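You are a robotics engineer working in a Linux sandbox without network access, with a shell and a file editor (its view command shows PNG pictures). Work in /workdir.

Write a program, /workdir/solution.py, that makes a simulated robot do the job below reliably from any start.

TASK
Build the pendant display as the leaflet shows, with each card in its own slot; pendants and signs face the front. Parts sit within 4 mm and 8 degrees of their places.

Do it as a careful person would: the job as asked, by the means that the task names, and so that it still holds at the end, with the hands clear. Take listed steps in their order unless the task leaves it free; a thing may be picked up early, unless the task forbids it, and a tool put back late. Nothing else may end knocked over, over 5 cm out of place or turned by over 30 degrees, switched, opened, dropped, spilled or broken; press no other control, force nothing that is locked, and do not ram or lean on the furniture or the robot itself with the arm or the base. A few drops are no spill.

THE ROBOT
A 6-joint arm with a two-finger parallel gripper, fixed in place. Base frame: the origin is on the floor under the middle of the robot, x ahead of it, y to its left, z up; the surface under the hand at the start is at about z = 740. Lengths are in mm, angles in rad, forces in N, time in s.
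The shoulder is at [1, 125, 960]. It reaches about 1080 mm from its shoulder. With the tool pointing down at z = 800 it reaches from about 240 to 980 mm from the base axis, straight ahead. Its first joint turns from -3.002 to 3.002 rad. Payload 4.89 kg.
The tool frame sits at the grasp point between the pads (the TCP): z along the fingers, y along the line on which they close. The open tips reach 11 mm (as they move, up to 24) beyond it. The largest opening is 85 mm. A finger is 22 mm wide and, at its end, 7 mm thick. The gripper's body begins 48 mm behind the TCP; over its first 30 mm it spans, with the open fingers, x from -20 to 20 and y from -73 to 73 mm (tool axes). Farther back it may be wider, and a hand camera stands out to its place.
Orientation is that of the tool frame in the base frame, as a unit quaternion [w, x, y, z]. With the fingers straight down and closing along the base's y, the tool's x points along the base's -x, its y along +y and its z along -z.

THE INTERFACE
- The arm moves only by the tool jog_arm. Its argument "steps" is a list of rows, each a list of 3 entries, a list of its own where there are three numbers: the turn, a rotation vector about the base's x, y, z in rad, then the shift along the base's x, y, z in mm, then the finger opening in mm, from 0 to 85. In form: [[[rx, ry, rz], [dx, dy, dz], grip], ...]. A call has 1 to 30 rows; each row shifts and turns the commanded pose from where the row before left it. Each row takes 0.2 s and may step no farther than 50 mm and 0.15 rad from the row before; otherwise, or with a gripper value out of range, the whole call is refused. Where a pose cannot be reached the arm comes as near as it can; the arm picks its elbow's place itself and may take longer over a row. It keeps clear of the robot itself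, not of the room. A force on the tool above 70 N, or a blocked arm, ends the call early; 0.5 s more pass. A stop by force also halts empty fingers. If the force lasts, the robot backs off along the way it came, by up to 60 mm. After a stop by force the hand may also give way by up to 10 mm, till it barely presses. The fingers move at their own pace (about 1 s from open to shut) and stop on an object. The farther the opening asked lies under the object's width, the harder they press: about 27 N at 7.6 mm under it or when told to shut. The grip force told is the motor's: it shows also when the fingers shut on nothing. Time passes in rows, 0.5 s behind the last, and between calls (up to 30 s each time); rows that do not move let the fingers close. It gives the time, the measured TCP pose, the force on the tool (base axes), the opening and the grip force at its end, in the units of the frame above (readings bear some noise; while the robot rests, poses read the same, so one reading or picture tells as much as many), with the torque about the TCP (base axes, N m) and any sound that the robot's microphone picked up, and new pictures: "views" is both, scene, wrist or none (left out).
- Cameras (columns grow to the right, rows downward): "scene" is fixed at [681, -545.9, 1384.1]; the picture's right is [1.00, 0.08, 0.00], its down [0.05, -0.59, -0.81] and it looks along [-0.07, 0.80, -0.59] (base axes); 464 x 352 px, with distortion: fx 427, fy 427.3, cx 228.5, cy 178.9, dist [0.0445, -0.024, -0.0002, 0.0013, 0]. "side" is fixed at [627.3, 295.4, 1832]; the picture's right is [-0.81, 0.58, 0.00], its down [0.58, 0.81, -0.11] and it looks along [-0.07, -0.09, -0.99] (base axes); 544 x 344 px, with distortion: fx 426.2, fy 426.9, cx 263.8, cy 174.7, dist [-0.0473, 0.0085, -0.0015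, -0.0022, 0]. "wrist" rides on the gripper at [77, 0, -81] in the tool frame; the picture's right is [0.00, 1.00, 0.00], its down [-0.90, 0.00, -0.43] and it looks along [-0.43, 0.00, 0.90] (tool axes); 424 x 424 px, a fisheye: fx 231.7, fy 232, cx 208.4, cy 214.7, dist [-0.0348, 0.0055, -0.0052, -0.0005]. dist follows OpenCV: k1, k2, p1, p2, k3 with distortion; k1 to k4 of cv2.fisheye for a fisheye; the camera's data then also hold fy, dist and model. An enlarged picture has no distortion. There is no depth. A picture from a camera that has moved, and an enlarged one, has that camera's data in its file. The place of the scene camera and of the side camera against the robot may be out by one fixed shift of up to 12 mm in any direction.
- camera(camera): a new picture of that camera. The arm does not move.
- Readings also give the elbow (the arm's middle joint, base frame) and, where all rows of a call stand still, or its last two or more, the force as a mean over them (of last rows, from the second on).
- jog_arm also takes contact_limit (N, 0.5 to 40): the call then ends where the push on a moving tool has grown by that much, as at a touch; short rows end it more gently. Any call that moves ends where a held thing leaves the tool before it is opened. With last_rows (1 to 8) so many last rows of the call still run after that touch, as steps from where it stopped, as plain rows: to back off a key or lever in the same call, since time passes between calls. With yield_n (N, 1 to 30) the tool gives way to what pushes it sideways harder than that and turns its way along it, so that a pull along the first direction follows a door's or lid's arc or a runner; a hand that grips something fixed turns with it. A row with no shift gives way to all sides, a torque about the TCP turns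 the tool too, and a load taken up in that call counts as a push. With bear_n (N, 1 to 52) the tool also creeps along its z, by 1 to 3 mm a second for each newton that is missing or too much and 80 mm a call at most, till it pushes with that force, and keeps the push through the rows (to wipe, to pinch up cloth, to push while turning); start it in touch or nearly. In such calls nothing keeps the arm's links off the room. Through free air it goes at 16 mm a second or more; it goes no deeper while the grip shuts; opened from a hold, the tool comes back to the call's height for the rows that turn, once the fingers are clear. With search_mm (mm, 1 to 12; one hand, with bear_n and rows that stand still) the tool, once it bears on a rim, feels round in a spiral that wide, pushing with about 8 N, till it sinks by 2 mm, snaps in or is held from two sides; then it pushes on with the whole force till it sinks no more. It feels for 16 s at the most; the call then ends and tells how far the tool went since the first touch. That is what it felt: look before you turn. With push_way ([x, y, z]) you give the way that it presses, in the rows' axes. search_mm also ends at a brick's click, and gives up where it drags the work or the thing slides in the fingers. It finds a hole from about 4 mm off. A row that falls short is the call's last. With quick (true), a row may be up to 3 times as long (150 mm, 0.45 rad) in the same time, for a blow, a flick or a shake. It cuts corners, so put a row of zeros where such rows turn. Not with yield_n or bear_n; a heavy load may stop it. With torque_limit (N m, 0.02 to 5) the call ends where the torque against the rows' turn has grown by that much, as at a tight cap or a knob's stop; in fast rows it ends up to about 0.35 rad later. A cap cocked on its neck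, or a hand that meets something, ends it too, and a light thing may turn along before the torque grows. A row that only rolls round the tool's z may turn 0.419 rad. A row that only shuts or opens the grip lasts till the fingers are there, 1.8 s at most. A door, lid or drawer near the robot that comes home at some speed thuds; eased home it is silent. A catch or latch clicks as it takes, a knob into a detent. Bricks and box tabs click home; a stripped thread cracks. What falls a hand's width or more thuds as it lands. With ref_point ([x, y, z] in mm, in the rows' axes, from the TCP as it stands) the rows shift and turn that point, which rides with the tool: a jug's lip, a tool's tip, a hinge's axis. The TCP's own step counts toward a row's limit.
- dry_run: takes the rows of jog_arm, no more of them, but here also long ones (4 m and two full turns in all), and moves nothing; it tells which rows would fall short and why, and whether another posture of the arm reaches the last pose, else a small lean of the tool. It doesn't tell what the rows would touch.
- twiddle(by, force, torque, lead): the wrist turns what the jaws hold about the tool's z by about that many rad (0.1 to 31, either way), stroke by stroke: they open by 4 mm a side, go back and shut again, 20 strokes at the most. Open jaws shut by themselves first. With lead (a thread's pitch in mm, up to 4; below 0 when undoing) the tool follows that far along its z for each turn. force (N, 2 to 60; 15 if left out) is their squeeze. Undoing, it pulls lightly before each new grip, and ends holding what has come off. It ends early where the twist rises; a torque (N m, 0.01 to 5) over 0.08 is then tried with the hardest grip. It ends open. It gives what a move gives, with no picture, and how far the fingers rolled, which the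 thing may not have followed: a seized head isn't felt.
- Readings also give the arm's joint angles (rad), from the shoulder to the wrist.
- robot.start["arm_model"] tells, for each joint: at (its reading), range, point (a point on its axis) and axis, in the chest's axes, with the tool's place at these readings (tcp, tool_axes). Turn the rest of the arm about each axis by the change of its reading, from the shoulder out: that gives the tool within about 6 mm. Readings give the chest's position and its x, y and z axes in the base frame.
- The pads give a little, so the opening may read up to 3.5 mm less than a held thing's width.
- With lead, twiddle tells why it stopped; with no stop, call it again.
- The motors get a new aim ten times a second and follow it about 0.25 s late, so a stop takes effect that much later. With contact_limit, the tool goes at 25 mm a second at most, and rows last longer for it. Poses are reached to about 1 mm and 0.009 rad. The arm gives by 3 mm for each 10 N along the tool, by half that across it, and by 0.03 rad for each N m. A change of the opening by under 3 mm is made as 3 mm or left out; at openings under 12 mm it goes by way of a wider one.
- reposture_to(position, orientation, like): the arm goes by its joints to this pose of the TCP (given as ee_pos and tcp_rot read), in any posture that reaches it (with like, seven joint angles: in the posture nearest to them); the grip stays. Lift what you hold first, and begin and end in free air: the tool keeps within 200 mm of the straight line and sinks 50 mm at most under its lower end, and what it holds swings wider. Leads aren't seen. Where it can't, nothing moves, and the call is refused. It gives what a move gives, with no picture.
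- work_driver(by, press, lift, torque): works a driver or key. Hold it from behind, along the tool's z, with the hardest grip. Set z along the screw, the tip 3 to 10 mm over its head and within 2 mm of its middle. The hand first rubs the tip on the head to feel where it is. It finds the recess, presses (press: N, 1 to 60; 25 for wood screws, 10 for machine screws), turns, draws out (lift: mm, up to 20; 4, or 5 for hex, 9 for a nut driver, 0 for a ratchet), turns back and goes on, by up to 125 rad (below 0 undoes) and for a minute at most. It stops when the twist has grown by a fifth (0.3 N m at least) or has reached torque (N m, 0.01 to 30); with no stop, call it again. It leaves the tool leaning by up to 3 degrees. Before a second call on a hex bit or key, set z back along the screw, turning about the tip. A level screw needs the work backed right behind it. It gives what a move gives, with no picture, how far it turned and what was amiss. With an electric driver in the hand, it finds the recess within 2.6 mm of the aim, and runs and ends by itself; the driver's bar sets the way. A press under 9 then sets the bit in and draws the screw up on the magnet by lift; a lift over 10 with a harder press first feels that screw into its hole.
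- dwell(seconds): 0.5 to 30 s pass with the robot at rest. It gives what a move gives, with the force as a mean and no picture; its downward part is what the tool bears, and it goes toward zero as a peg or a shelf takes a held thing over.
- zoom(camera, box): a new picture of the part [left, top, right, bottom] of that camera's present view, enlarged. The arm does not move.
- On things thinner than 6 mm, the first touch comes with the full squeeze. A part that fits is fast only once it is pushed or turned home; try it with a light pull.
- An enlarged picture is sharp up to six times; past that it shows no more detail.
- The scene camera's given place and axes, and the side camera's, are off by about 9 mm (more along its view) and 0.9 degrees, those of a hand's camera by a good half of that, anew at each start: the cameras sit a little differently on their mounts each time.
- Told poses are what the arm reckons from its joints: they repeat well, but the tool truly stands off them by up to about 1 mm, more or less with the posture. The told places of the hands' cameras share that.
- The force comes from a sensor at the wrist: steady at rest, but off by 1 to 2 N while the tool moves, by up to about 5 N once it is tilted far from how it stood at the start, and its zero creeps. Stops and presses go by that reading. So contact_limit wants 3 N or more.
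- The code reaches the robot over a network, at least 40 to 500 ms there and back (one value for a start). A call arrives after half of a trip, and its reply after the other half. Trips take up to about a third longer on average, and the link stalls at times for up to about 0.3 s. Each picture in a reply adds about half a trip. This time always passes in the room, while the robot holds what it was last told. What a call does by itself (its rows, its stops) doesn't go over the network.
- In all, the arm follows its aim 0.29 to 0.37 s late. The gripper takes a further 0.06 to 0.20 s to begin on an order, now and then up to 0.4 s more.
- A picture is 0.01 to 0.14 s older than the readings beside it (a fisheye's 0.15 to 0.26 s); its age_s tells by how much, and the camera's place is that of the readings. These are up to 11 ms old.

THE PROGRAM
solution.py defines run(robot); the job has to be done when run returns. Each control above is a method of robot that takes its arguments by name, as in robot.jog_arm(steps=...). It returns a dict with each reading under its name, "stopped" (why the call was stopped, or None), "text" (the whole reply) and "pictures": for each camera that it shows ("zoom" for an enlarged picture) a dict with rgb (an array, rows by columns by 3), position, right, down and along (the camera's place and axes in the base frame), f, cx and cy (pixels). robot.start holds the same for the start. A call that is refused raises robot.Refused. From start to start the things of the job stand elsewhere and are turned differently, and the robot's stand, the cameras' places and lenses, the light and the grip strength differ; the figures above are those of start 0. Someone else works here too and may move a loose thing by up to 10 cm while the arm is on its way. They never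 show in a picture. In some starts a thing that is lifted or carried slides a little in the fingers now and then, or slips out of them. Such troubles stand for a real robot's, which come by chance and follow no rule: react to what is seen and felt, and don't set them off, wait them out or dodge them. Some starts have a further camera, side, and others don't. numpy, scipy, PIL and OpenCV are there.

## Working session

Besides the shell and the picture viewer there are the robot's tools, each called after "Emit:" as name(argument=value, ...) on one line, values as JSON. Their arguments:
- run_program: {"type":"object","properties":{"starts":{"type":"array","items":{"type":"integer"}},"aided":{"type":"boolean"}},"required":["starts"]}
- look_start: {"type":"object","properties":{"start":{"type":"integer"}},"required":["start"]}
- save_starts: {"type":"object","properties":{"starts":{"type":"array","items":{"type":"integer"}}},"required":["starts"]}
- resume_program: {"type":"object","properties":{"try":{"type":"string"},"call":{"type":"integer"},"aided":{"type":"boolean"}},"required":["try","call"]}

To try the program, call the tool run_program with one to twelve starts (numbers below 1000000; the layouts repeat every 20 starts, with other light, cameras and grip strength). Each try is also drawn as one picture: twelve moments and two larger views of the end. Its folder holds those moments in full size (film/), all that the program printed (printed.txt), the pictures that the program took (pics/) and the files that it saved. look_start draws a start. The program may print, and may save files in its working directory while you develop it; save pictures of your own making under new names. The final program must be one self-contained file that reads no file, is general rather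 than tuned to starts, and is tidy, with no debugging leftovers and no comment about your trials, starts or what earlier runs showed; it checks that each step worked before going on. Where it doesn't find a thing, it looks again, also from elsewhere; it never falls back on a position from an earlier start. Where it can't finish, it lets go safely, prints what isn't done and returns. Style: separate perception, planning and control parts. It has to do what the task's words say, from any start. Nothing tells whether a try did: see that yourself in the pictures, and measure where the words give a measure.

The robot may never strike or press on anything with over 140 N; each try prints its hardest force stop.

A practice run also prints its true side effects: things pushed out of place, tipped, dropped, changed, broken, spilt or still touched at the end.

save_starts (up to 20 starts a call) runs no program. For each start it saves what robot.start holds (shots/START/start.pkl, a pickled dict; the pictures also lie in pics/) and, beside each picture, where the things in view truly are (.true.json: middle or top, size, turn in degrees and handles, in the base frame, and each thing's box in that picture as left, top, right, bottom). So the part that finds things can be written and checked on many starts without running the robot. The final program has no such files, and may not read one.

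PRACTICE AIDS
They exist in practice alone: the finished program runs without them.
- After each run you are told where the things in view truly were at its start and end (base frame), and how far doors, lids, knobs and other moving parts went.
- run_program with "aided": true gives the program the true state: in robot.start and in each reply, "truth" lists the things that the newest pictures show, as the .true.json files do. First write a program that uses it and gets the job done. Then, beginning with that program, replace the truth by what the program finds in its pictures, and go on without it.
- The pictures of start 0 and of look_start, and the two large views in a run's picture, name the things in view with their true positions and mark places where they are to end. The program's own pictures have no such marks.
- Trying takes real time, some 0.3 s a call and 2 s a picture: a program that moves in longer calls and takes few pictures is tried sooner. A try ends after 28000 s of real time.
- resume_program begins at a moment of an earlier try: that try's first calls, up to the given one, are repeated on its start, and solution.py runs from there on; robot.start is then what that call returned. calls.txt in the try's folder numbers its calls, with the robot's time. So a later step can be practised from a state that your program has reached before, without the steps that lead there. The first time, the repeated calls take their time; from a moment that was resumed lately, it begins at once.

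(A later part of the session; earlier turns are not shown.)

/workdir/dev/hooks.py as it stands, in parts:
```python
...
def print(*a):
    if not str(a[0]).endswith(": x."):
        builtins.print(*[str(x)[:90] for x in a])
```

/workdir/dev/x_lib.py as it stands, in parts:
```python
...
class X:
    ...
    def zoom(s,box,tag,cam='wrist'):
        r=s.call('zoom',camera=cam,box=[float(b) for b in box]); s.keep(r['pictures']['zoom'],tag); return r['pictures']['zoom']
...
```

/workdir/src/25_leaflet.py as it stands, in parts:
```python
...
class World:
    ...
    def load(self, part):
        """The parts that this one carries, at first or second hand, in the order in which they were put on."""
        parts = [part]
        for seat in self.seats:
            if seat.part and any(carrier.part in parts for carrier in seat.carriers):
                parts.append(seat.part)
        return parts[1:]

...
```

Emit:
run_program(starts=[72,73,74,75,76,77,78,79,80,81])

```text
start 72: the program ran to its end; ended at 1175 s after 483 calls; force stops 0; side effects: none; picture: runs/032_start72/film.png
truly, at the start (base frame, mm): display base middle [561.0, 327.0, 749.0], turned -137.0 degrees; stepped side middle [322.0, 433.0, 810.0], turned -45.0 degrees; stepped side middle [430.0, 540.0, 810.0], turned -45.0 degrees; slotted rail middle [266.0, 597.0, 767.0], turned 45.0 degrees; slotted rail middle [303.0, 560.0, 767.0], turned 45.0 degrees; slotted rail middle [339.0, 523.0, 767.0], turned 45.0 degrees; header sign middle [412.0, 451.0, 773.0], turned -135.0 degrees; brass nameplate middle [683.0, 32.0, 773.0], turned -45.0 degrees; round pendant card middle [789.0, 137.0, 775.0], turned -45.0 degrees; bar pendant card middle [766.0, 13.0, 775.0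], turned -45.0 degrees; ring pendant card middle [776.0, 225.0, 775.0], turned -45.0 degrees; diamond pendant card middle [753.0, 101.0, 775.0], turned -45.0 degrees; bar pendant card middle [665.0, 116.0, 775.0], turned -45.0 degrees; ring pendant card middle [877.0, 123.0, 775.0], turned -45.0 degrees; diamond pendant card middle [803.0, 50.0, 775.0], turned -45.0 degrees; round pendant card middle [702.0, 152.0, 775.0], turned -45.0 degrees
truly, at the end (base frame, mm): display base middle [561.0, 327.0, 749.0], turned -137.0 degrees; stepped side middle [667.0, 405.0, 814.0], turned -137.0 degrees; stepped side middle [476.0, 228.0, 814.0], turned -137.0 degrees; slotted rail middle [590.0, 297.0, 825.0], turned 43.0 degrees; slotted rail middle [564.0, 323.0, 803.0], turned 43.0 degrees; slotted rail middle [540.0, 350.0, 781.0], turned 43.0 degrees; header sign middle [608.0, 276.0, 879.0], turned -137.0 degrees; brass nameplate middle [516.0, 377.0, 764.0], turned -137.0 degrees; round pendant card middle [605.0, 413.0, 807.0], turned -137.0 degrees; bar pendant card middle [561.0, 371.0, 807.0], turned -137.0 degrees; ring pendant card middle [516.0, 331.0, 807.0], turned -137.0 degrees; diamond pendant card middle [475.0, 288.0, 807.0], turned -137.0 degrees; bar pendant card middle [631.0, 383.0, 829.0], turned -137.0 degrees; ring pendant card middle [584.0, 345.0, 829.0], turned -137.0 degrees; diamond pendant card middle [541.0, 304.0, 829.0], turned -137.0 degrees; round pendant card middle [496.0, 265.0, 829.0], turned -137.0 degrees
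white round card: the part slipped out of the fingers.
white bar card: the part slipped out of the fingers.
The display is built.

start 73: the program ran to its end; ended at 1403 s after 505 calls; force stops 0; side effects: none; picture: runs/032_start73/film.png
truly, at the start (base frame, mm): display base middle [622.0, 99.0, 749.0], turned -45.0 degrees; stepped side middle [358.0, 185.0, 810.0], turned -45.0 degrees; stepped side middle [465.0, 293.0, 810.0], turned -45.0 degrees; slotted rail middle [301.0, 349.0, 767.0], turned 45.0 degrees; slotted rail middle [338.0, 313.0, 767.0], turned 45.0 degrees; slotted rail middle [501.0, 160.0, 767.0], turned -121.0 degrees; header sign middle [447.0, 204.0, 773.0], turned -135.0 degrees; brass nameplate middle [723.0, -218.0, 773.0], turned -40.0 degrees; round pendant card middle [819.0, -104.0, 775.0], turned -40.0 degrees; bar pendant card middle [808.0, -230.0, 775.0], turned -40.0 degrees; ring pendant card middle [799.0, -17.0, 775.0], turned -40.0 degrees; diamond pendant card middle [786.0, -143.0, 775.0], turned -40.0 degrees; bar pendant card middle [698.0, -136.0, 775.0], turned -40.0 degrees; ring pendant card middle [908.0, -111.0, 775.0], turned -40.0 degrees; diamond pendant card middle [841.0, -190.0, 775.0], turned -40.0 degrees; round pendant card middle [731.0, -97.0, 775.0], turned -40.0 degrees
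truly, at the end (base frame, mm): display base middle [622.0, 99.0, 749.0], turned -45.0 degrees; stepped side middle [541.0, 202.0, 814.0], turned -45.0 degrees; stepped side middle [725.0, 18.0, 814.0], turned -45.0 degrees; slotted rail middle [601.0, 77.0, 781.0], turned 135.0 degrees; slotted rail middle [626.0, 102.0, 803.0], turned 135.0 degrees; slotted rail middle [652.0, 127.0, 825.0], turned -45.0 degrees; header sign middle [672.0, 148.0, 879.0], turned -45.0 degrees; brass nameplate middle [574.0, 52.0, 764.0], turned -45.0 degrees; round pendant card middle [535.0, 139.0, 807.0], turned -45.0 degrees; bar pendant card middle [581.0, 100.0, 807.0], turned -45.0 degrees; ring pendant card middle [621.0, 55.0, 807.0], turned -45.0 degrees; diamond pendant card middle [664.0, 12.0, 807.0], turned -45.0 degrees; bar pendant card middle [564.0, 167.0, 829.0], turned -45.0 degrees; ring pendant card middle [604.0, 122.0, 829.0], turned -45.0 degrees; diamond pendant card middle [646.0, 79.0, 829.0], turned -45.0 degrees; round pendant card middle [688.0, 36.0, 829.0], turned -45.0 degrees
top rail: the rail is not where it was.
The display is built.

start 74: the program ran to its end; ended at 1116 s after 461 calls; force stops 0; side effects: none; picture: runs/032_start74/film.png
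truly, at the start (base frame, mm): display base middle [547.0, 292.0, 749.0], turned -41.0 degrees; stepped side middle [287.0, 397.0, 810.0], turned -45.0 degrees; stepped side middle [395.0, 505.0, 810.0], turned -45.0 degrees; slotted rail middle [230.0, 562.0, 767.0], turned 45.0 degrees; slotted rail middle [267.0, 525.0, 767.0], turned 45.0 degrees; slotted rail middle [426.0, 370.0, 767.0], turned 46.0 degrees; header sign middle [376.0, 416.0, 773.0], turned -135.0 degrees; brass nameplate middle [646.0, -4.0, 773.0], turned -45.0 degrees; round pendant card middle [752.0, 102.0, 775.0], turned -45.0 degrees; bar pendant card middle [730.0, -22.0, 775.0], turned -45.0 degrees; ring pendant card middle [739.0, 190.0, 775.0], turned -45.0 degrees; diamond pendant card middle [716.0, 65.0, 775.0], turned -45.0 degrees; bar pendant card middle [628.0, 80.0, 775.0], turned -45.0 degrees; ring pendant card middle [840.0, 88.0, 775.0], turned -45.0 degrees; diamond pendant card middle [767.0, 15.0, 775.0], turned -45.0 degrees; round pendant card middle [665.0, 116.0, 775.0], turned -45.0 degrees
truly, at the end (base frame, mm): display base middle [547.0, 292.0, 749.0], turned -41.0 degrees; stepped side middle [656.0, 219.0, 814.0], turned -41.0 degrees; stepped side middle [459.0, 389.0, 814.0], turned -41.0 degrees; slotted rail middle [551.0, 297.0, 803.0], turned -41.0 degrees; slotted rail middle [528.0, 270.0, 781.0], turned -41.0 degrees; slotted rail middle [575.0, 324.0, 825.0], turned -41.0 degrees; header sign middle [593.0, 344.0, 879.0], turned -41.0 degrees; brass nameplate middle [504.0, 240.0, 764.0], turned -41.0 degrees; round pendant card middle [456.0, 326.0, 807.0], turned -41.0 degrees; bar pendant card middle [506.0, 290.0, 807.0], turned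 -41.0 degrees; ring pendant card middle [549.0, 248.0, 807.0], turned -41.0 degrees; diamond pendant card middle [594.0, 209.0, 807.0], turned -41.0 degrees; bar pendant card middle [482.0, 354.0, 829.0], turned -41.0 degrees; ring pendant card middle [526.0, 315.0, 829.0], turned -41.0 degrees; diamond pendant card middle [572.0, 275.0, 829.0], turned -41.0 degrees; round pendant card middle [617.0, 236.0, 829.0], turned -41.0 degrees
The display is built.

start 75: the program ran to its end; ended at 1406 s after 566 calls; force stops 0; side effects: none; picture: runs/032_start75/film.png
truly, at the start (base frame, mm): display base middle [631.0, 169.0, 749.0], turned -42.0 degrees; stepped side middle [396.0, 291.0, 810.0], turned -45.0 degrees; stepped side middle [503.0, 399.0, 810.0], turned -45.0 degrees; slotted rail middle [338.0, 455.0, 767.0], turned 45.0 degrees; slotted rail middle [375.0, 418.0, 767.0], turned 45.0 degrees; slotted rail middle [482.0, 237.0, 752.0], turned 48.0 degrees; header sign middle [485.0, 310.0, 773.0], turned -135.0 degrees; brass nameplate middle [752.0, -110.0, 773.0], turned -45.0 degrees; round pendant card middle [858.0, -4.0, 775.0], turned -45.0 degrees; bar pendant card middle [836.0, -128.0, 775.0], turned -45.0 degrees; ring pendant card middle [845.0, 84.0, 775.0], turned -45.0 degrees; diamond pendant card middle [822.0, -41.0, 775.0], turned -45.0 degrees; bar pendant card middle [734.0, -26.0, 775.0], turned -45.0 degrees; ring pendant card middle [946.0, -18.0, 775.0], turned -45.0 degrees; diamond pendant card middle [873.0, -92.0, 775.0], turned -45.0 degrees; round pendant card middle [771.0, 10.0, 775.0], turned -45.0 degrees
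truly, at the end (base frame, mm): display base middle [631.0, 169.0, 749.0], turned -42.0 degrees; stepped side middle [544.0, 267.0, 814.0], turned -42.0 degrees; stepped side middle [738.0, 94.0, 814.0], turned -42.0 degrees; slotted rail middle [635.0, 174.0, 803.0], turned -42.0 degrees; slotted rail middle [610.0, 147.0, 781.0], turned -42.0 degrees; slotted rail middle [659.0, 201.0, 825.0], turned -42.0 degrees; header sign middle [677.0, 221.0, 879.0], turned -42.0 degrees; brass nameplate middle [585.0, 119.0, 764.0], turned -42.0 degrees; round pendant card middle [541.0, 205.0, 807.0], turned -42.0 degrees; bar pendant card middle [586.0, 165.0, 807.0], turned -42.0 degrees; ring pendant card middle [631.0, 125.0, 807.0], turned -42.0 degrees; diamond pendant card middle [676.0, 87.0, 807.0], turned -42.0 degrees; bar pendant card middle [566.0, 232.0, 829.0], turned -42.0 degrees; ring pendant card middle [610.0, 192.0, 829.0], turned -42.0 degrees; diamond pendant card middle [655.0, 152.0, 829.0], turned -42.0 degrees; round pendant card middle [699.0, 111.0, 829.0], turned -42.0 degrees
The display is built.

start 76: the program ran to its end; ended at 1118 s after 449 calls; force stops 0; side effects: none; picture: runs/032_start76/film.png
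truly, at the start (base frame, mm): display base middle [639.0, 193.0, 749.0], turned -52.0 degrees; stepped side middle [373.0, 275.0, 810.0], turned -46.0 degrees; stepped side middle [482.0, 381.0, 810.0], turned -46.0 degrees; slotted rail middle [262.0, 390.0, 767.0], turned 42.0 degrees; slotted rail middle [355.0, 403.0, 767.0], turned 44.0 degrees; slotted rail middle [391.0, 366.0, 767.0], turned 44.0 degrees; header sign middle [462.0, 293.0, 773.0], turned -136.0 degrees; brass nameplate middle [752.0, -98.0, 773.0], turned -48.0 degrees; round pendant card middle [864.0, 1.0, 775.0], turned -48.0 degrees; bar pendant card middle [835.0, -121.0, 775.0], turned -48.0 degrees; ring pendant card middle [856.0, 90.0, 775.0], turned -48.0 degrees; diamond pendant card middle [826.0, -33.0, 775.0], turned -48.0 degrees; bar pendant card middle [739.0, -14.0, 775.0], turned -48.0 degrees; ring pendant card middle [951.0, -18.0, 775.0], turned -48.0 degrees; diamond pendant card middle [874.0, -87.0, 775.0], turned -48.0 degrees; round pendant card middle [777.0, 20.0, 775.0], turned -48.0 degrees
truly, at the end (base frame, mm): display base middle [639.0, 193.0, 749.0], turned -52.0 degrees; stepped side middle [730.0, 99.0, 814.0], turned -52.0 degrees; stepped side middle [572.0, 305.0, 814.0], turned -52.0 degrees; slotted rail middle [671.0, 218.0, 825.0], turned 128.0 degrees; slotted rail middle [643.0, 195.0, 803.0], turned 128.0 degrees; slotted rail middle [614.0, 174.0, 781.0], turned 128.0 degrees; header sign middle [693.0, 235.0, 879.0], turned -52.0 degrees; brass nameplate middle [586.0, 151.0, 764.0], turned -52.0 degrees; round pendant card middle [556.0, 243.0, 807.0], turned -52.0 degrees; bar pendant card middle [596.0, 198.0, 807.0], turned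 -53.0 degrees; ring pendant card middle [630.0, 148.0, 807.0], turned -52.0 degrees; diamond pendant card middle [666.0, 101.0, 807.0], turned -52.0 degrees; bar pendant card middle [588.0, 267.0, 829.0], turned -52.0 degrees; ring pendant card middle [623.0, 217.0, 829.0], turned -52.0 degrees; diamond pendant card middle [659.0, 170.0, 829.0], turned -52.0 degrees; round pendant card middle [695.0, 121.0, 829.0], turned -52.0 degrees
The display is built.

start 77: the program ran to its end; ended at 1252 s after 506 calls; force stops 0; side effects: none; picture: runs/032_start77/film.png
truly, at the start (base frame, mm): display base middle [540.0, 178.0, 749.0], turned -45.0 degrees; stepped side middle [287.0, 256.0, 810.0], turned -45.0 degrees; stepped side middle [395.0, 363.0, 810.0], turned -45.0 degrees; slotted rail middle [230.0, 420.0, 767.0], turned 45.0 degrees; slotted rail middle [267.0, 383.0, 767.0], turned 45.0 degrees; slotted rail middle [304.0, 347.0, 767.0], turned 45.0 degrees; header sign middle [376.0, 274.0, 773.0], turned -135.0 degrees; brass nameplate middle [638.0, -133.0, 773.0], turned -50.0 degrees; round pendant card middle [752.0, -36.0, 775.0], turned -50.0 degrees; bar pendant card middle [720.0, -158.0, 775.0], turned -50.0 degrees; ring pendant card middle [747.0, 53.0, 775.0], turned -50.0 degrees; diamond pendant card middle [713.0, -69.0, 775.0], turned -50.0 degrees; bar pendant card middle [627.0, -47.0, 775.0], turned -50.0 degrees; ring pendant card middle [839.0, -57.0, 775.0], turned -50.0 degrees; diamond pendant card middle [760.0, -124.0, 775.0], turned -50.0 degrees; round pendant card middle [666.0, -14.0, 775.0], turned -50.0 degrees
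truly, at the end (base frame, mm): display base middle [540.0, 179.0, 749.0], turned -46.0 degrees; stepped side middle [460.0, 282.0, 814.0], turned -45.0 degrees; stepped side middle [642.0, 97.0, 814.0], turned -45.0 degrees; slotted rail middle [544.0, 182.0, 803.0], turned 135.0 degrees; slotted rail middle [570.0, 207.0, 825.0], turned 135.0 degrees; slotted rail middle [519.0, 157.0, 781.0], turned 135.0 degrees; header sign middle [590.0, 227.0, 879.0], turned -45.0 degrees; brass nameplate middle [491.0, 131.0, 764.0], turned -46.0 degrees; round pendant card middle [453.0, 219.0, 807.0], turned -45.0 degrees; bar pendant card middle [498.0, 179.0, 807.0], turned -45.0 degrees; ring pendant card middle [540.0, 137.0, 807.0], turned -45.0 degrees; diamond pendant card middle [581.0, 93.0, 807.0], turned -45.0 degrees; bar pendant card middle [479.0, 244.0, 829.0], turned -45.0 degrees; ring pendant card middle [523.0, 205.0, 829.0], turned -45.0 degrees; diamond pendant card middle [566.0, 162.0, 829.0], turned -45.0 degrees; round pendant card middle [605.0, 116.0, 829.0], turned -45.0 degrees
middle rail: the part slipped out of the fingers.
white diamond card: the part slipped out of the fingers.
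The display is built.

start 78: the program ran to its end; ended at 1466 s after 546 calls; force stops 0; side effects: none; picture: runs/032_start78/film.png
truly, at the start (base frame, mm): display base middle [646.0, 212.0, 749.0], turned -155.0 degrees; stepped side middle [395.0, 363.0, 810.0], turned -45.0 degrees; stepped side middle [503.0, 470.0, 810.0], turned -45.0 degrees; slotted rail middle [339.0, 527.0, 767.0], turned 45.0 degrees; slotted rail middle [376.0, 490.0, 767.0], turned 45.0 degrees; slotted rail middle [412.0, 454.0, 767.0], turned 45.0 degrees; header sign middle [485.0, 381.0, 773.0], turned -135.0 degrees; brass nameplate middle [755.0, -41.0, 773.0], turned -45.0 degrees; round pendant card middle [862.0, 65.0, 775.0], turned -45.0 degrees; bar pendant card middle [839.0, -59.0, 775.0], turned -45.0 degrees; ring pendant card middle [849.0, 153.0, 775.0], turned -45.0 degrees; diamond pendant card middle [825.0, 29.0, 775.0], turned -45.0 degrees; bar pendant card middle [738.0, 43.0, 775.0], turned -45.0 degrees; ring pendant card middle [950.0, 51.0, 775.0], turned -45.0 degrees; diamond pendant card middle [876.0, -23.0, 775.0], turned -45.0 degrees; round pendant card middle [774.0, 79.0, 775.0], turned -45.0 degrees
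truly, at the end (base frame, mm): display base middle [647.0, 212.0, 749.0], turned -155.0 degrees; stepped side middle [771.0, 253.0, 814.0], turned -155.0 degrees; stepped side middle [535.0, 143.0, 814.0], turned -155.0 degrees; slotted rail middle [649.0, 207.0, 803.0], turned 25.0 degrees; slotted rail middle [664.0, 175.0, 825.0], turned 25.0 degrees; slotted rail middle [633.0, 240.0, 781.0], turned 25.0 degrees; header sign middle [676.0, 149.0, 879.0], turned -155.0 degrees; brass nameplate middle [617.0, 273.0, 764.0], turned -155.0 degrees; round pendant card middle [714.0, 281.0, 807.0], turned -155.0 degrees; bar pendant card middle [661.0, 251.0, 807.0], turned -155.0 degrees; ring pendant card middle [605.0, 229.0, 807.0], turned -155.0 degrees; diamond pendant card middle [551.0, 205.0, 807.0], turned -155.0 degrees; bar pendant card middle [729.0, 247.0, 829.0], turned -155.0 degrees; ring pendant card middle [675.0, 223.0, 829.0], turned -155.0 degrees; diamond pendant card middle [622.0, 193.0, 829.0], turned -155.0 degrees; round pendant card middle [566.0, 172.0, 829.0], turned -155.0 degrees
bottom rail: the rail is not where it was.
header: the header is not where it was.
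The display is built.

start 79: the program ran to its end; ended at 1225 s after 497 calls; force stops 0; side effects: none; picture: runs/032_start79/film.png
truly, at the start (base frame, mm): display base middle [638.0, 112.0, 749.0], turned 46.0 degrees; stepped side middle [358.0, 256.0, 810.0], turned -45.0 degrees; stepped side middle [465.0, 363.0, 810.0], turned -45.0 degrees; slotted rail middle [301.0, 420.0, 767.0], turned 45.0 degrees; slotted rail middle [338.0, 383.0, 767.0], turned 45.0 degrees; slotted rail middle [375.0, 347.0, 767.0], turned 45.0 degrees; header sign middle [447.0, 274.0, 773.0], turned -135.0 degrees; brass nameplate middle [713.0, -140.0, 773.0], turned -47.0 degrees; round pendant card middle [823.0, -38.0, 775.0], turned -47.0 degrees; bar pendant card middle [797.0, -161.0, 775.0], turned -47.0 degrees; ring pendant card middle [812.0, 51.0, 775.0], turned -47.0 degrees; diamond pendant card middle [786.0, -73.0, 775.0], turned -47.0 degrees; bar pendant card middle [698.0, -56.0, 775.0], turned -47.0 degrees; ring pendant card middle [911.0, -55.0, 775.0], turned -47.0 degrees; diamond pendant card middle [835.0, -126.0, 775.0], turned -47.0 degrees; round pendant card middle [736.0, -21.0, 775.0], turned -47.0 degrees
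truly, at the end (base frame, mm): display base middle [638.0, 112.0, 749.0], turned 46.0 degrees; stepped side middle [718.0, 215.0, 814.0], turned 46.0 degrees; stepped side middle [536.0, 29.0, 814.0], turned 46.0 degrees; slotted rail middle [660.0, 90.0, 781.0], turned 46.0 degrees; slotted rail middle [634.0, 115.0, 803.0], turned 46.0 degrees; slotted rail middle [609.0, 140.0, 825.0], turned 46.0 degrees; header sign middle [588.0, 159.0, 879.0], turned 46.0 degrees; brass nameplate middle [688.0, 63.0, 764.0], turned 46.0 degrees; round pendant card middle [600.0, 23.0, 807.0], turned 46.0 degrees; bar pendant card middle [641.0, 66.0, 807.0], turned 46.0 degrees; ring pendant card middle [684.0, 109.0, 807.0], turned 46.0 degrees; diamond pendant card middle [725.0, 151.0, 807.0], turned 46.0 degrees; bar pendant card middle [573.0, 49.0, 829.0], turned 46.0 degrees; ring pendant card middle [614.0, 92.0, 829.0], turned 46.0 degrees; diamond pendant card middle [657.0, 135.0, 829.0], turned 46.0 degrees; round pendant card middle [700.0, 177.0, 829.0], turned 46.0 degrees
The display is built.

start 80: the program ran to its end; ended at 1153 s after 460 calls; force stops 0; side effects: none; picture: runs/032_start80/film.png
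truly, at the start (base frame, mm): display base middle [645.0, 206.0, 749.0], turned -129.0 degrees; stepped side middle [393.0, 362.0, 810.0], turned -45.0 degrees; stepped side middle [501.0, 470.0, 810.0], turned -45.0 degrees; slotted rail middle [259.0, 501.0, 749.0], turned 44.0 degrees; slotted rail middle [373.0, 489.0, 767.0], turned 45.0 degrees; slotted rail middle [547.0, 334.0, 749.0], turned -129.0 degrees; header sign middle [482.0, 380.0, 773.0], turned -135.0 degrees; brass nameplate middle [761.0, -28.0, 773.0], turned -47.0 degrees; round pendant card middle [871.0, 74.0, 775.0], turned -47.0 degrees; bar pendant card middle [844.0, -49.0, 775.0], turned -47.0 degrees; ring pendant card middle [861.0, 163.0, 775.0], turned -47.0 degrees; diamond pendant card middle [834.0, 39.0, 775.0], turned -47.0 degrees; bar pendant card middle [747.0, 57.0, 775.0], turned -47.0 degrees; ring pendant card middle [959.0, 57.0, 775.0], turned -47.0 degrees; diamond pendant card middle [882.0, -14.0, 775.0], turned -47.0 degrees; round pendant card middle [784.0, 92.0, 775.0], turned -47.0 degrees
truly, at the end (base frame, mm): display base middle [645.0, 205.0, 749.0], turned -129.0 degrees; stepped side middle [738.0, 298.0, 814.0], turned -129.0 degrees; stepped side middle [576.0, 95.0, 814.0], turned -129.0 degrees; slotted rail middle [677.0, 180.0, 825.0], turned 52.0 degrees; slotted rail middle [620.0, 225.0, 781.0], turned 52.0 degrees; slotted rail middle [649.0, 203.0, 803.0], turned -128.0 degrees; header sign middle [699.0, 162.0, 879.0], turned -129.0 degrees; brass nameplate middle [593.0, 248.0, 764.0], turned -129.0 degrees; round pendant card middle [674.0, 297.0, 807.0], turned -128.0 degrees; bar pendant card middle [640.0, 247.0, 807.0],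 turned -128.0 degrees; ring pendant card middle [599.0, 203.0, 807.0], turned -128.0 degrees; diamond pendant card middle [563.0, 155.0, 807.0], turned -128.0 degrees; bar pendant card middle [702.0, 275.0, 829.0], turned -128.0 degrees; ring pendant card middle [668.0, 226.0, 829.0], turned -129.0 degrees; diamond pendant card middle [627.0, 181.0, 829.0], turned -128.0 degrees; round pendant card middle [590.0, 134.0, 829.0], turned -128.0 degrees
The display is built.

start 81: the program ran to its end; ended at 1214 s after 516 calls; force stops 0; side effects: none; picture: runs/032_start81/film.png
truly, at the start (base frame, mm): display base middle [552.0, 183.0, 749.0], turned -48.0 degrees; stepped side middle [299.0, 271.0, 810.0], turned -45.0 degrees; stepped side middle [407.0, 378.0, 810.0], turned -45.0 degrees; slotted rail middle [243.0, 436.0, 767.0], turned 45.0 degrees; slotted rail middle [280.0, 399.0, 767.0], turned 45.0 degrees; slotted rail middle [316.0, 362.0, 767.0], turned 45.0 degrees; header sign middle [388.0, 289.0, 773.0], turned -135.0 degrees; brass nameplate middle [677.0, -111.0, 773.0], turned -43.0 degrees; round pendant card middle [780.0, -2.0, 775.0], turned -43.0 degrees; bar pendant card middle [761.0, -126.0, 775.0], turned -43.0 degrees; ring pendant card middle [763.0, 86.0, 775.0], turned -43.0 degrees; diamond pendant card middle [745.0, -39.0, 775.0], turned -43.0 degrees; bar pendant card middle [656.0, -28.0, 775.0], turned -43.0 degrees; ring pendant card middle [868.0, -12.0, 775.0], turned -43.0 degrees; diamond pendant card middle [797.0, -88.0, 775.0], turned -43.0 degrees; round pendant card middle [692.0, 10.0, 775.0], turned -43.0 degrees
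truly, at the end (base frame, mm): display base middle [552.0, 183.0, 749.0], turned -48.0 degrees; stepped side middle [650.0, 96.0, 814.0], turned -48.0 degrees; stepped side middle [477.0, 291.0, 814.0], turned -48.0 degrees; slotted rail middle [529.0, 163.0, 781.0], turned 132.0 degrees; slotted rail middle [556.0, 188.0, 803.0], turned -48.0 degrees; slotted rail middle [584.0, 211.0, 825.0], turned 132.0 degrees; header sign middle [604.0, 230.0, 879.0], turned -48.0 degrees; brass nameplate middle [502.0, 138.0, 764.0], turned -48.0 degrees; round pendant card middle [467.0, 228.0, 807.0], turned -48.0 degrees; bar pendant card middle [507.0, 183.0, 807.0], turned -48.0 degrees; ring pendant card middle [549.0, 142.0, 807.0], turned -48.0 degrees; diamond pendant card middle [587.0, 95.0, 807.0], turned -48.0 degrees; bar pendant card middle [497.0, 256.0, 829.0], turned -48.0 degrees; ring pendant card middle [537.0, 210.0, 829.0], turned -48.0 degrees; diamond pendant card middle [575.0, 164.0, 829.0], turned -48.0 degrees; round pendant card middle [614.0, 118.0, 829.0], turned -48.0 degrees
middle rail: the rail is not where it was.
The display is built.
```

```bash
cd /workdir; cat dev/truth.py; python3 - <<'E'
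import pickle,json,glob
L=pickle.load(open('runs/027_start109/log.pkl','rb'))
for t in L[-1]['truth'][:20]: print(t)
j=json.load(open(glob.glob('shots/9/pics/*scene.true.json')[0])); j=j if isinstance(j,list) else j.get('things',j)
for t in j: print(t)
E
```

```text
def truth_bodies(T):
    """dev only: bodies from the truth list"""
    out=[]
    for t in T:
        c=np.array(t['centre']); n=t['name']; yaw=t['yaw']*DEG
        sh={'display base':BASE,'stepped side':SIDE,'slotted rail':RAIL,'header sign':HEADER,'brass nameplate':NAMEPLATE}.get(n,CARD if 'card' in n else None)
        if sh is None: continue
        if sh is SIDE: yaw+=np.pi/2
        f=level(c,yaw)@spin(x=(np.pi/2 if t['tilt']>60 else 0))@shift(*-sh.middle)
        out.append(Body(n,sh,f))
    return out
{'name': 'display base', 'centre': [479.0, 256.0, 749.0], 'size': [290.0, 170.0, 18.0], 'yaw': -45.0, 'tilt': 0, 'foot_top_z': [740.0, 758.0]}
{'name': 'stepped side', 'centre': [581.0, 173.0, 814.0], 'size': [12.0, 124.0, 132.0], 'yaw': -45.0, 'tilt': 0, 'foot_top_z': [748.0, 880.0]}
{'name': 'stepped side', 'centre': [399.0, 359.0, 814.0], 'size': [12.0, 124.0, 132.0], 'yaw': -45.0, 'tilt': 0, 'foot_top_z': [748.0, 880.0]}
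{'name': 'slotted rail', 'centre': [508.0, 284.0, 825.0], 'size': [280.0, 24.0, 18.0], 'yaw': 135.0, 'tilt': 0, 'foot_top_z': [816.0, 834.0]}
{'name': 'slotted rail', 'centre': [482.0, 259.0, 803.0], 'size': [280.0, 24.0, 18.0], 'yaw': 135.0, 'tilt': 0, 'foot_top_z': [794.0, 812.0]}
{'name': 'slotted rail', 'centre': [457.0, 234.0, 781.0], 'size': [280.0, 24.0, 18.0], 'yaw': 134.0, 'tilt': 0, 'foot_top_z': [772.0, 790.0]}
{'name': 'header sign', 'centre': [529.0, 304.0, 879.0], 'size': [284.0, 4.0, 58.0], 'yaw': -46.0, 'tilt': 0, 'foot_top_z': [850.0, 908.0]}
{'name': 'brass nameplate', 'centre': [430.0, 208.0, 764.0], 'size': [100.0, 3.0, 32.0], 'yaw': -45.0, 'tilt': 4, 'foot_top_z': [748.0, 780.0]}
{'name': 'round pendant card', 'centre': [392.0, 296.0, 807.0], 'size': [44.0, 5.0, 62.0], 'yaw': -46.0, 'tilt': 5, 'foot_top_z': [776.0, 838.0]}
{'name': 'bar pendant card', 'centre': [434.0, 254.0, 807.0], 'size': [44.0, 4.0, 62.0], 'yaw': -46.0, 'tilt': 5, 'foot_top_z': [776.0, 838.0]}
{'name': 'ring pendant card', 'centre': [476.0, 211.0, 807.0], 'size': [44.0, 4.0, 62.0], 'yaw': -46.0, 'tilt': 4, 'foot_top_z': [776.0, 838.0]}
{'name': 'diamond pendant card', 'centre': [518.0, 167.0, 807.0], 'size': [44.0, 4.0, 62.0], 'yaw': -46.0, 'tilt': 5, 'foot_top_z': [776.0, 838.0]}
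{'name': 'bar pendant card', 'centre': [417.0, 321.0, 829.0], 'size': [44.0, 4.0, 62.0], 'yaw': -45.0, 'tilt': 5, 'foot_top_z': [798.0, 860.0]}
{'name': 'ring pendant card', 'centre': [459.0, 279.0, 829.0], 'size': [44.0, 4.0, 62.0], 'yaw': -45.0, 'tilt': 5, 'foot_top_z': [798.0, 860.0]}
{'name': 'diamond pendant card', 'centre': [502.0, 235.0, 829.0], 'size': [44.0, 4.0, 62.0], 'yaw': -45.0, 'tilt': 5, 'foot_top_z': [798.0, 860.0]}
{'name': 'round pendant card', 'centre': [544.0, 193.0, 829.0], 'size': [44.0, 5.0, 62.0], 'yaw': -45.0, 'tilt': 1, 'foot_top_z': [798.0, 860.0]}
{'name': 'display base', 'centre': [479.0, 256.0, 749.0], 'size': [290.0, 170.0, 18.0], 'yaw': -45.0, 'tilt': 0, 'foot_top_z': [740.0, 758.0], 'box': [164, 140, 301, 245]}
{'name': 'stepped side', 'centre': [216.0, 327.0, 810.0], 'size': [12.0, 124.0, 132.0], 'yaw': -45.0, 'tilt': 0, 'foot_top_z': [744.0, 876.0], 'box': [101, 103, 150, 165]}
{'name': 'stepped side', 'centre': [324.0, 434.0, 810.0], 'size': [12.0, 124.0, 132.0], 'yaw': -45.0, 'tilt': 0, 'foot_top_z': [744.0, 876.0], 'box': [158, 84, 202, 139]}
{'name': 'slotted rail', 'centre': [160.0, 491.0, 767.0], 'size': [280.0, 24.0, 18.0], 'yaw': 45.0, 'tilt': 0, 'foot_top_z': [758.0, 776.0], 'box': [75, 93, 174, 136]}
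{'name': 'slotted rail', 'centre': [196.0, 454.0, 767.0], 'size': [280.0, 24.0, 18.0], 'yaw': 45.0, 'tilt': 0, 'foot_top_z': [758.0, 776.0], 'box': [82, 101, 184, 145]}
{'name': 'slotted rail', 'centre': [233.0, 417.0, 767.0], 'size': [280.0, 24.0, 18.0], 'yaw': 45.0, 'tilt': 0, 'foot_top_z': [758.0, 776.0], 'box': [90, 109, 187, 155]}
{'name': 'header sign', 'centre': [305.0, 345.0, 773.0], 'size': [284.0, 4.0, 58.0], 'yaw': -135.0, 'tilt': 0, 'foot_top_z': [744.0, 802.0], 'box': [107, 118, 213, 176]}
{'name': 'brass nameplate', 'centre': [573.0, -60.0, 773.0], 'size': [100.0, 3.0, 32.0], 'yaw': -47.0, 'tilt': 0, 'foot_top_z': [757.0, 789.0], 'box': [236, 279, 274, 334]}
{'name': 'round pendant card', 'centre': [682.0, 43.0, 775.0], 'size': [44.0, 5.0, 62.0], 'yaw': -47.0, 'tilt': 3, 'foot_top_z': [744.0, 806.0], 'box': [313, 245, 333, 279]}
{'name': 'bar pendant card', 'centre': [656.0, -80.0, 775.0], 'size': [44.0, 4.0, 62.0], 'yaw': -47.0, 'tilt': 3, 'foot_top_z': [744.0, 806.0], 'box': [296, 303, 317, 341]}
{'name': 'ring pendant card', 'centre': [671.0, 132.0, 775.0], 'size': [44.0, 4.0, 62.0], 'yaw': -47.0, 'tilt': 3, 'foot_top_z': [744.0, 806.0], 'box': [308, 210, 326, 241]}
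{'name': 'diamond pendant card', 'centre': [645.0, 8.0, 775.0], 'size': [44.0, 4.0, 62.0], 'yaw': -47.0, 'tilt': 3, 'foot_top_z': [744.0, 806.0], 'box': [291, 258, 310, 293]}
{'name': 'bar pendant card', 'centre': [558.0, 25.0, 775.0], 'size': [44.0, 4.0, 62.0], 'yaw': -47.0, 'tilt': 3, 'foot_top_z': [744.0, 806.0], 'box': [243, 245, 260, 279]}
{'name': 'ring pendant card', 'centre': [770.0, 27.0, 775.0], 'size': [44.0, 4.0, 62.0], 'yaw': -47.0, 'tilt': 3, 'foot_top_z': [744.0, 806.0], 'box': [362, 258, 388, 293]}
{'name': 'diamond pendant card', 'centre': [694.0, -44.0, 775.0], 'size': [44.0, 4.0, 62.0], 'yaw': -47.0, 'tilt': 3, 'foot_top_z': [744.0, 806.0], 'box': [319, 287, 342, 324]}
{'name': 'round pendant card', 'centre': [595.0, 60.0, 775.0], 'size': [44.0, 5.0, 62.0], 'yaw': -47.0, 'tilt': 3, 'foot_top_z': [744.0, 806.0], 'box': [266, 233, 282, 266]}
```

```bash
cd /workdir; cat >> tmp/t110.py <<'E'
print('with the pendant counted into the card, and the base angle refined from the unrounded constraint of both sides')
off=dict(round=-1.55,bar=-0.75,ring=-0.8,diamond=-0.9); order='round bar ring diamond bar ring diamond round'.split(); allE=[]
for k,s in R.items():
    A=np.array([r.split() for r in s.split(';')],float); b=A[0]
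    d=A[1,:2]-A[2,:2]; a=np.arctan2(d[1],d[0]); a0=np.radians(b[3]); a=a0+np.clip((a-a0+np.pi/2)%np.pi-np.pi/2,-0.0087,0.0087)
    M=np.array([[np.cos(a),np.sin(a)],[-np.sin(a),np.cos(a)]])
    c=np.mean([b[:2],A[1:3,:2].mean(0)-15*M[1],A[7,:2]+68*M[1]],0)
    P=(A[8:,:2]-c)@M.T; N=np.array([(x,-31) for x in X]+[(x,5) for x in X])+[(0,off[n]) for n in order]
    e=np.linalg.norm(P-N,axis=1); allE+=list(e); print(k,e.round(1),(P-N)[:,1].round(1))
print(np.percentile(allE,(50,90,100)).round(1))
E
python3 tmp/t110.py | tail -12; grep -h SEATED runs/031_*/notes.txt | grep card | python3 -c "
import sys,re,numpy as np
V=np.array([[float(x) for x in re.findall(r'[-\d.]+',l.split('[')[-1])] for l in sys.stdin])
print(len(V),'lean deg pct',np.percentile(abs(V[:,3])*57.3,(10,50,90,99,100)).round(1),'mid dy',np.percentile(abs(V[:,1]-31*V[:,3]),(10,50,90,99,100)).round(1))"
```

```text
with the pendant counted into the card, and the base angle refined from the unrounded constraint of both sides
72 [0.8 0.9 2.1 1.9 2.3 2.4 1.3 2.4] [-0.8 -0.7 -1.9  1.9  2.1 -2.  -1.  -2.3]
73 [1.2 3.1 0.8 1.5 2.6 1.7 2.2 2.3] [-1.1  3.  -0.5 -0.4  2.4 -1.1 -1.7 -1.8]
74 [2.3 3.  0.7 1.  0.4 1.7 1.2 1.1] [-1.7  3.  -0.7 -0.7 -0.3 -1.  -1.1 -0.6]
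75 [0.9 1.4 1.2 1.5 0.6 1.2 1.  1.6] [-0.6 -1.3 -1.1  0.5 -0.6 -1.1 -0.9 -1.6]
76 [3.  0.8 2.9 3.  0.3 2.5 2.4 3.1] [-3.   0.6 -2.9 -2.8  0.2 -2.4 -2.4 -3. ]
77 [1.4 2.  2.5 1.  2.2 2.1 2.7 1.2] [-1.3  1.9  2.5  1.  -2.1  2.   2.7 -1.1]
78 [1.8 2.2 1.5 2.5 1.4 2.5 2.5 1.5] [-1.8  2.2 -1.4 -2.4 -1.4 -2.4  2.5 -1.5]
79 [1.8 1.9 2.5 2.5 1.2 0.9 0.9 1.6] [-1.8 -1.8 -2.5 -2.3 -1.1 -0.3 -0.9 -1.6]
80 [2.3 1.8 3.1 1.4 3.5 0.6 3.3 2.3] [-2.2  1.6 -3.  -1.1 -3.4  0.6 -3.3 -2.2]
81 [1.6 2.3 2.4 1.3 2.9 2.1 0.6 0.7] [-1.6 -2.3  1.9 -0.8  2.6  2.1  0.1 -0.6]
[1.8 2.9 3.5]
215 lean deg pct [0.5 3.1 5.2 7.3 7.3] mid dy [0.2 1.3 2.2 3.  3.1]
```

View /workdir/runs/032_start76/film.png

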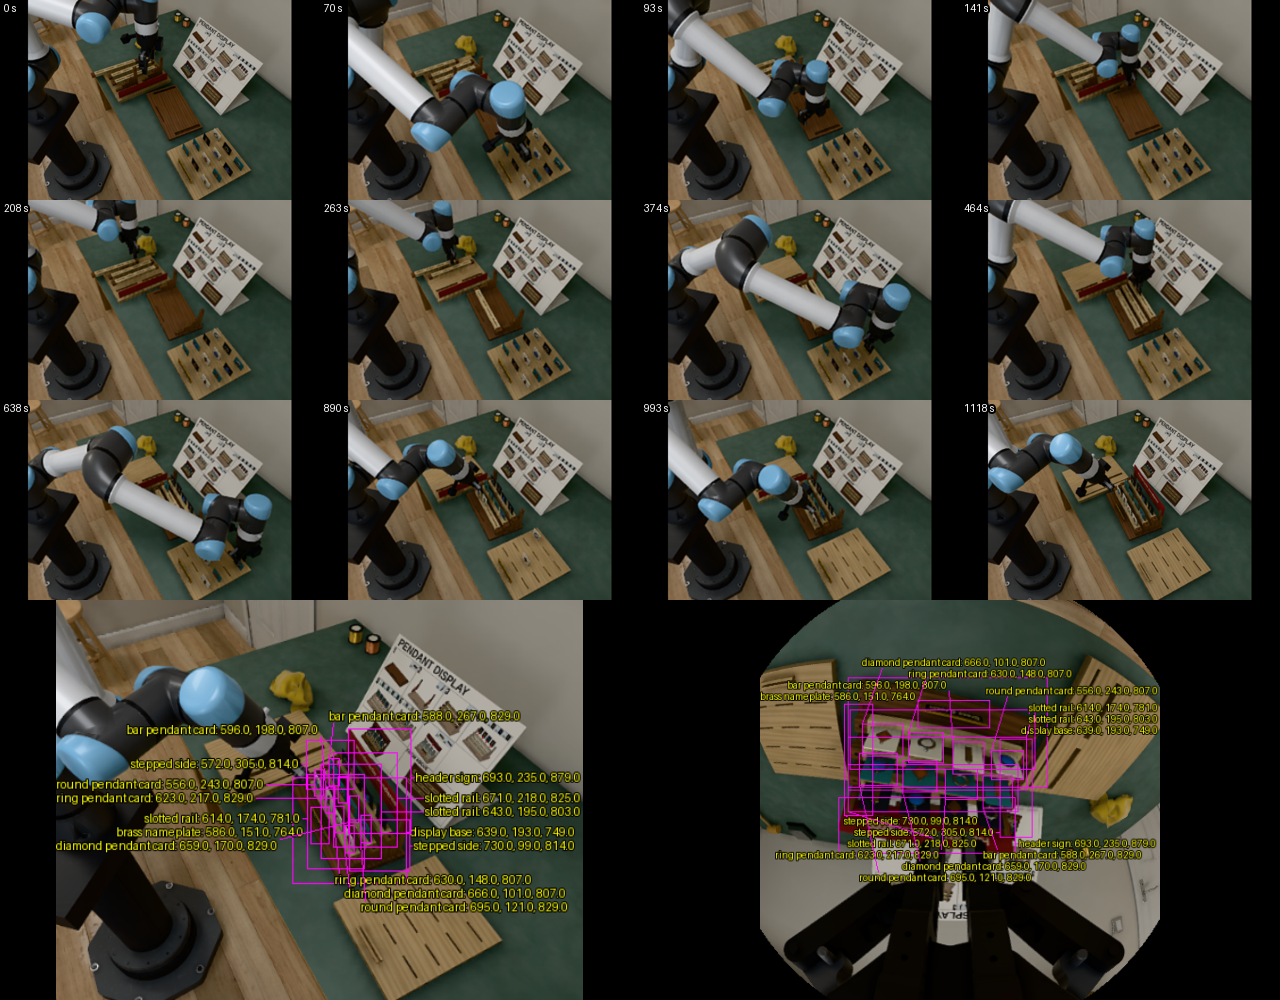

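```bash
cd /workdir; python3 - <<'E'
import glob,cv2,numpy as np
def tile(k,idx):
    F=sorted(glob.glob('runs/032_start%d/pics/*zoom.png'%k),key=lambda f:int(f.split('/')[-1].split('_')[0]))
    im=cv2.imread(F[idx]).astype(np.float32); im=255*(im/np.percentile(im,99.5)).clip(0,1)**0.6
    im=cv2.resize(im.astype(np.uint8)[::-1,::-1].copy(),(400,400),interpolation=cv2.INTER_CUBIC); cv2.putText(im,str(k),(5,20),0,0.7,(0,255,255),2); return im
for n,ks in enumerate((range(72,77),range(77,82))):
    cv2.imwrite('tmp/final_%d.png'%n,np.vstack([np.hstack([tile(k,i) for k in ks]) for i in (-5,-2)]))
E
ls shots/0/pics; ls pics | head -30
```

```text
000_scene.json
000_scene.png
000_scene.true.json
000_side.json
000_side.png
000_side.true.json
000_wrist.json
000_wrist.png
000_wrist.true.json
```

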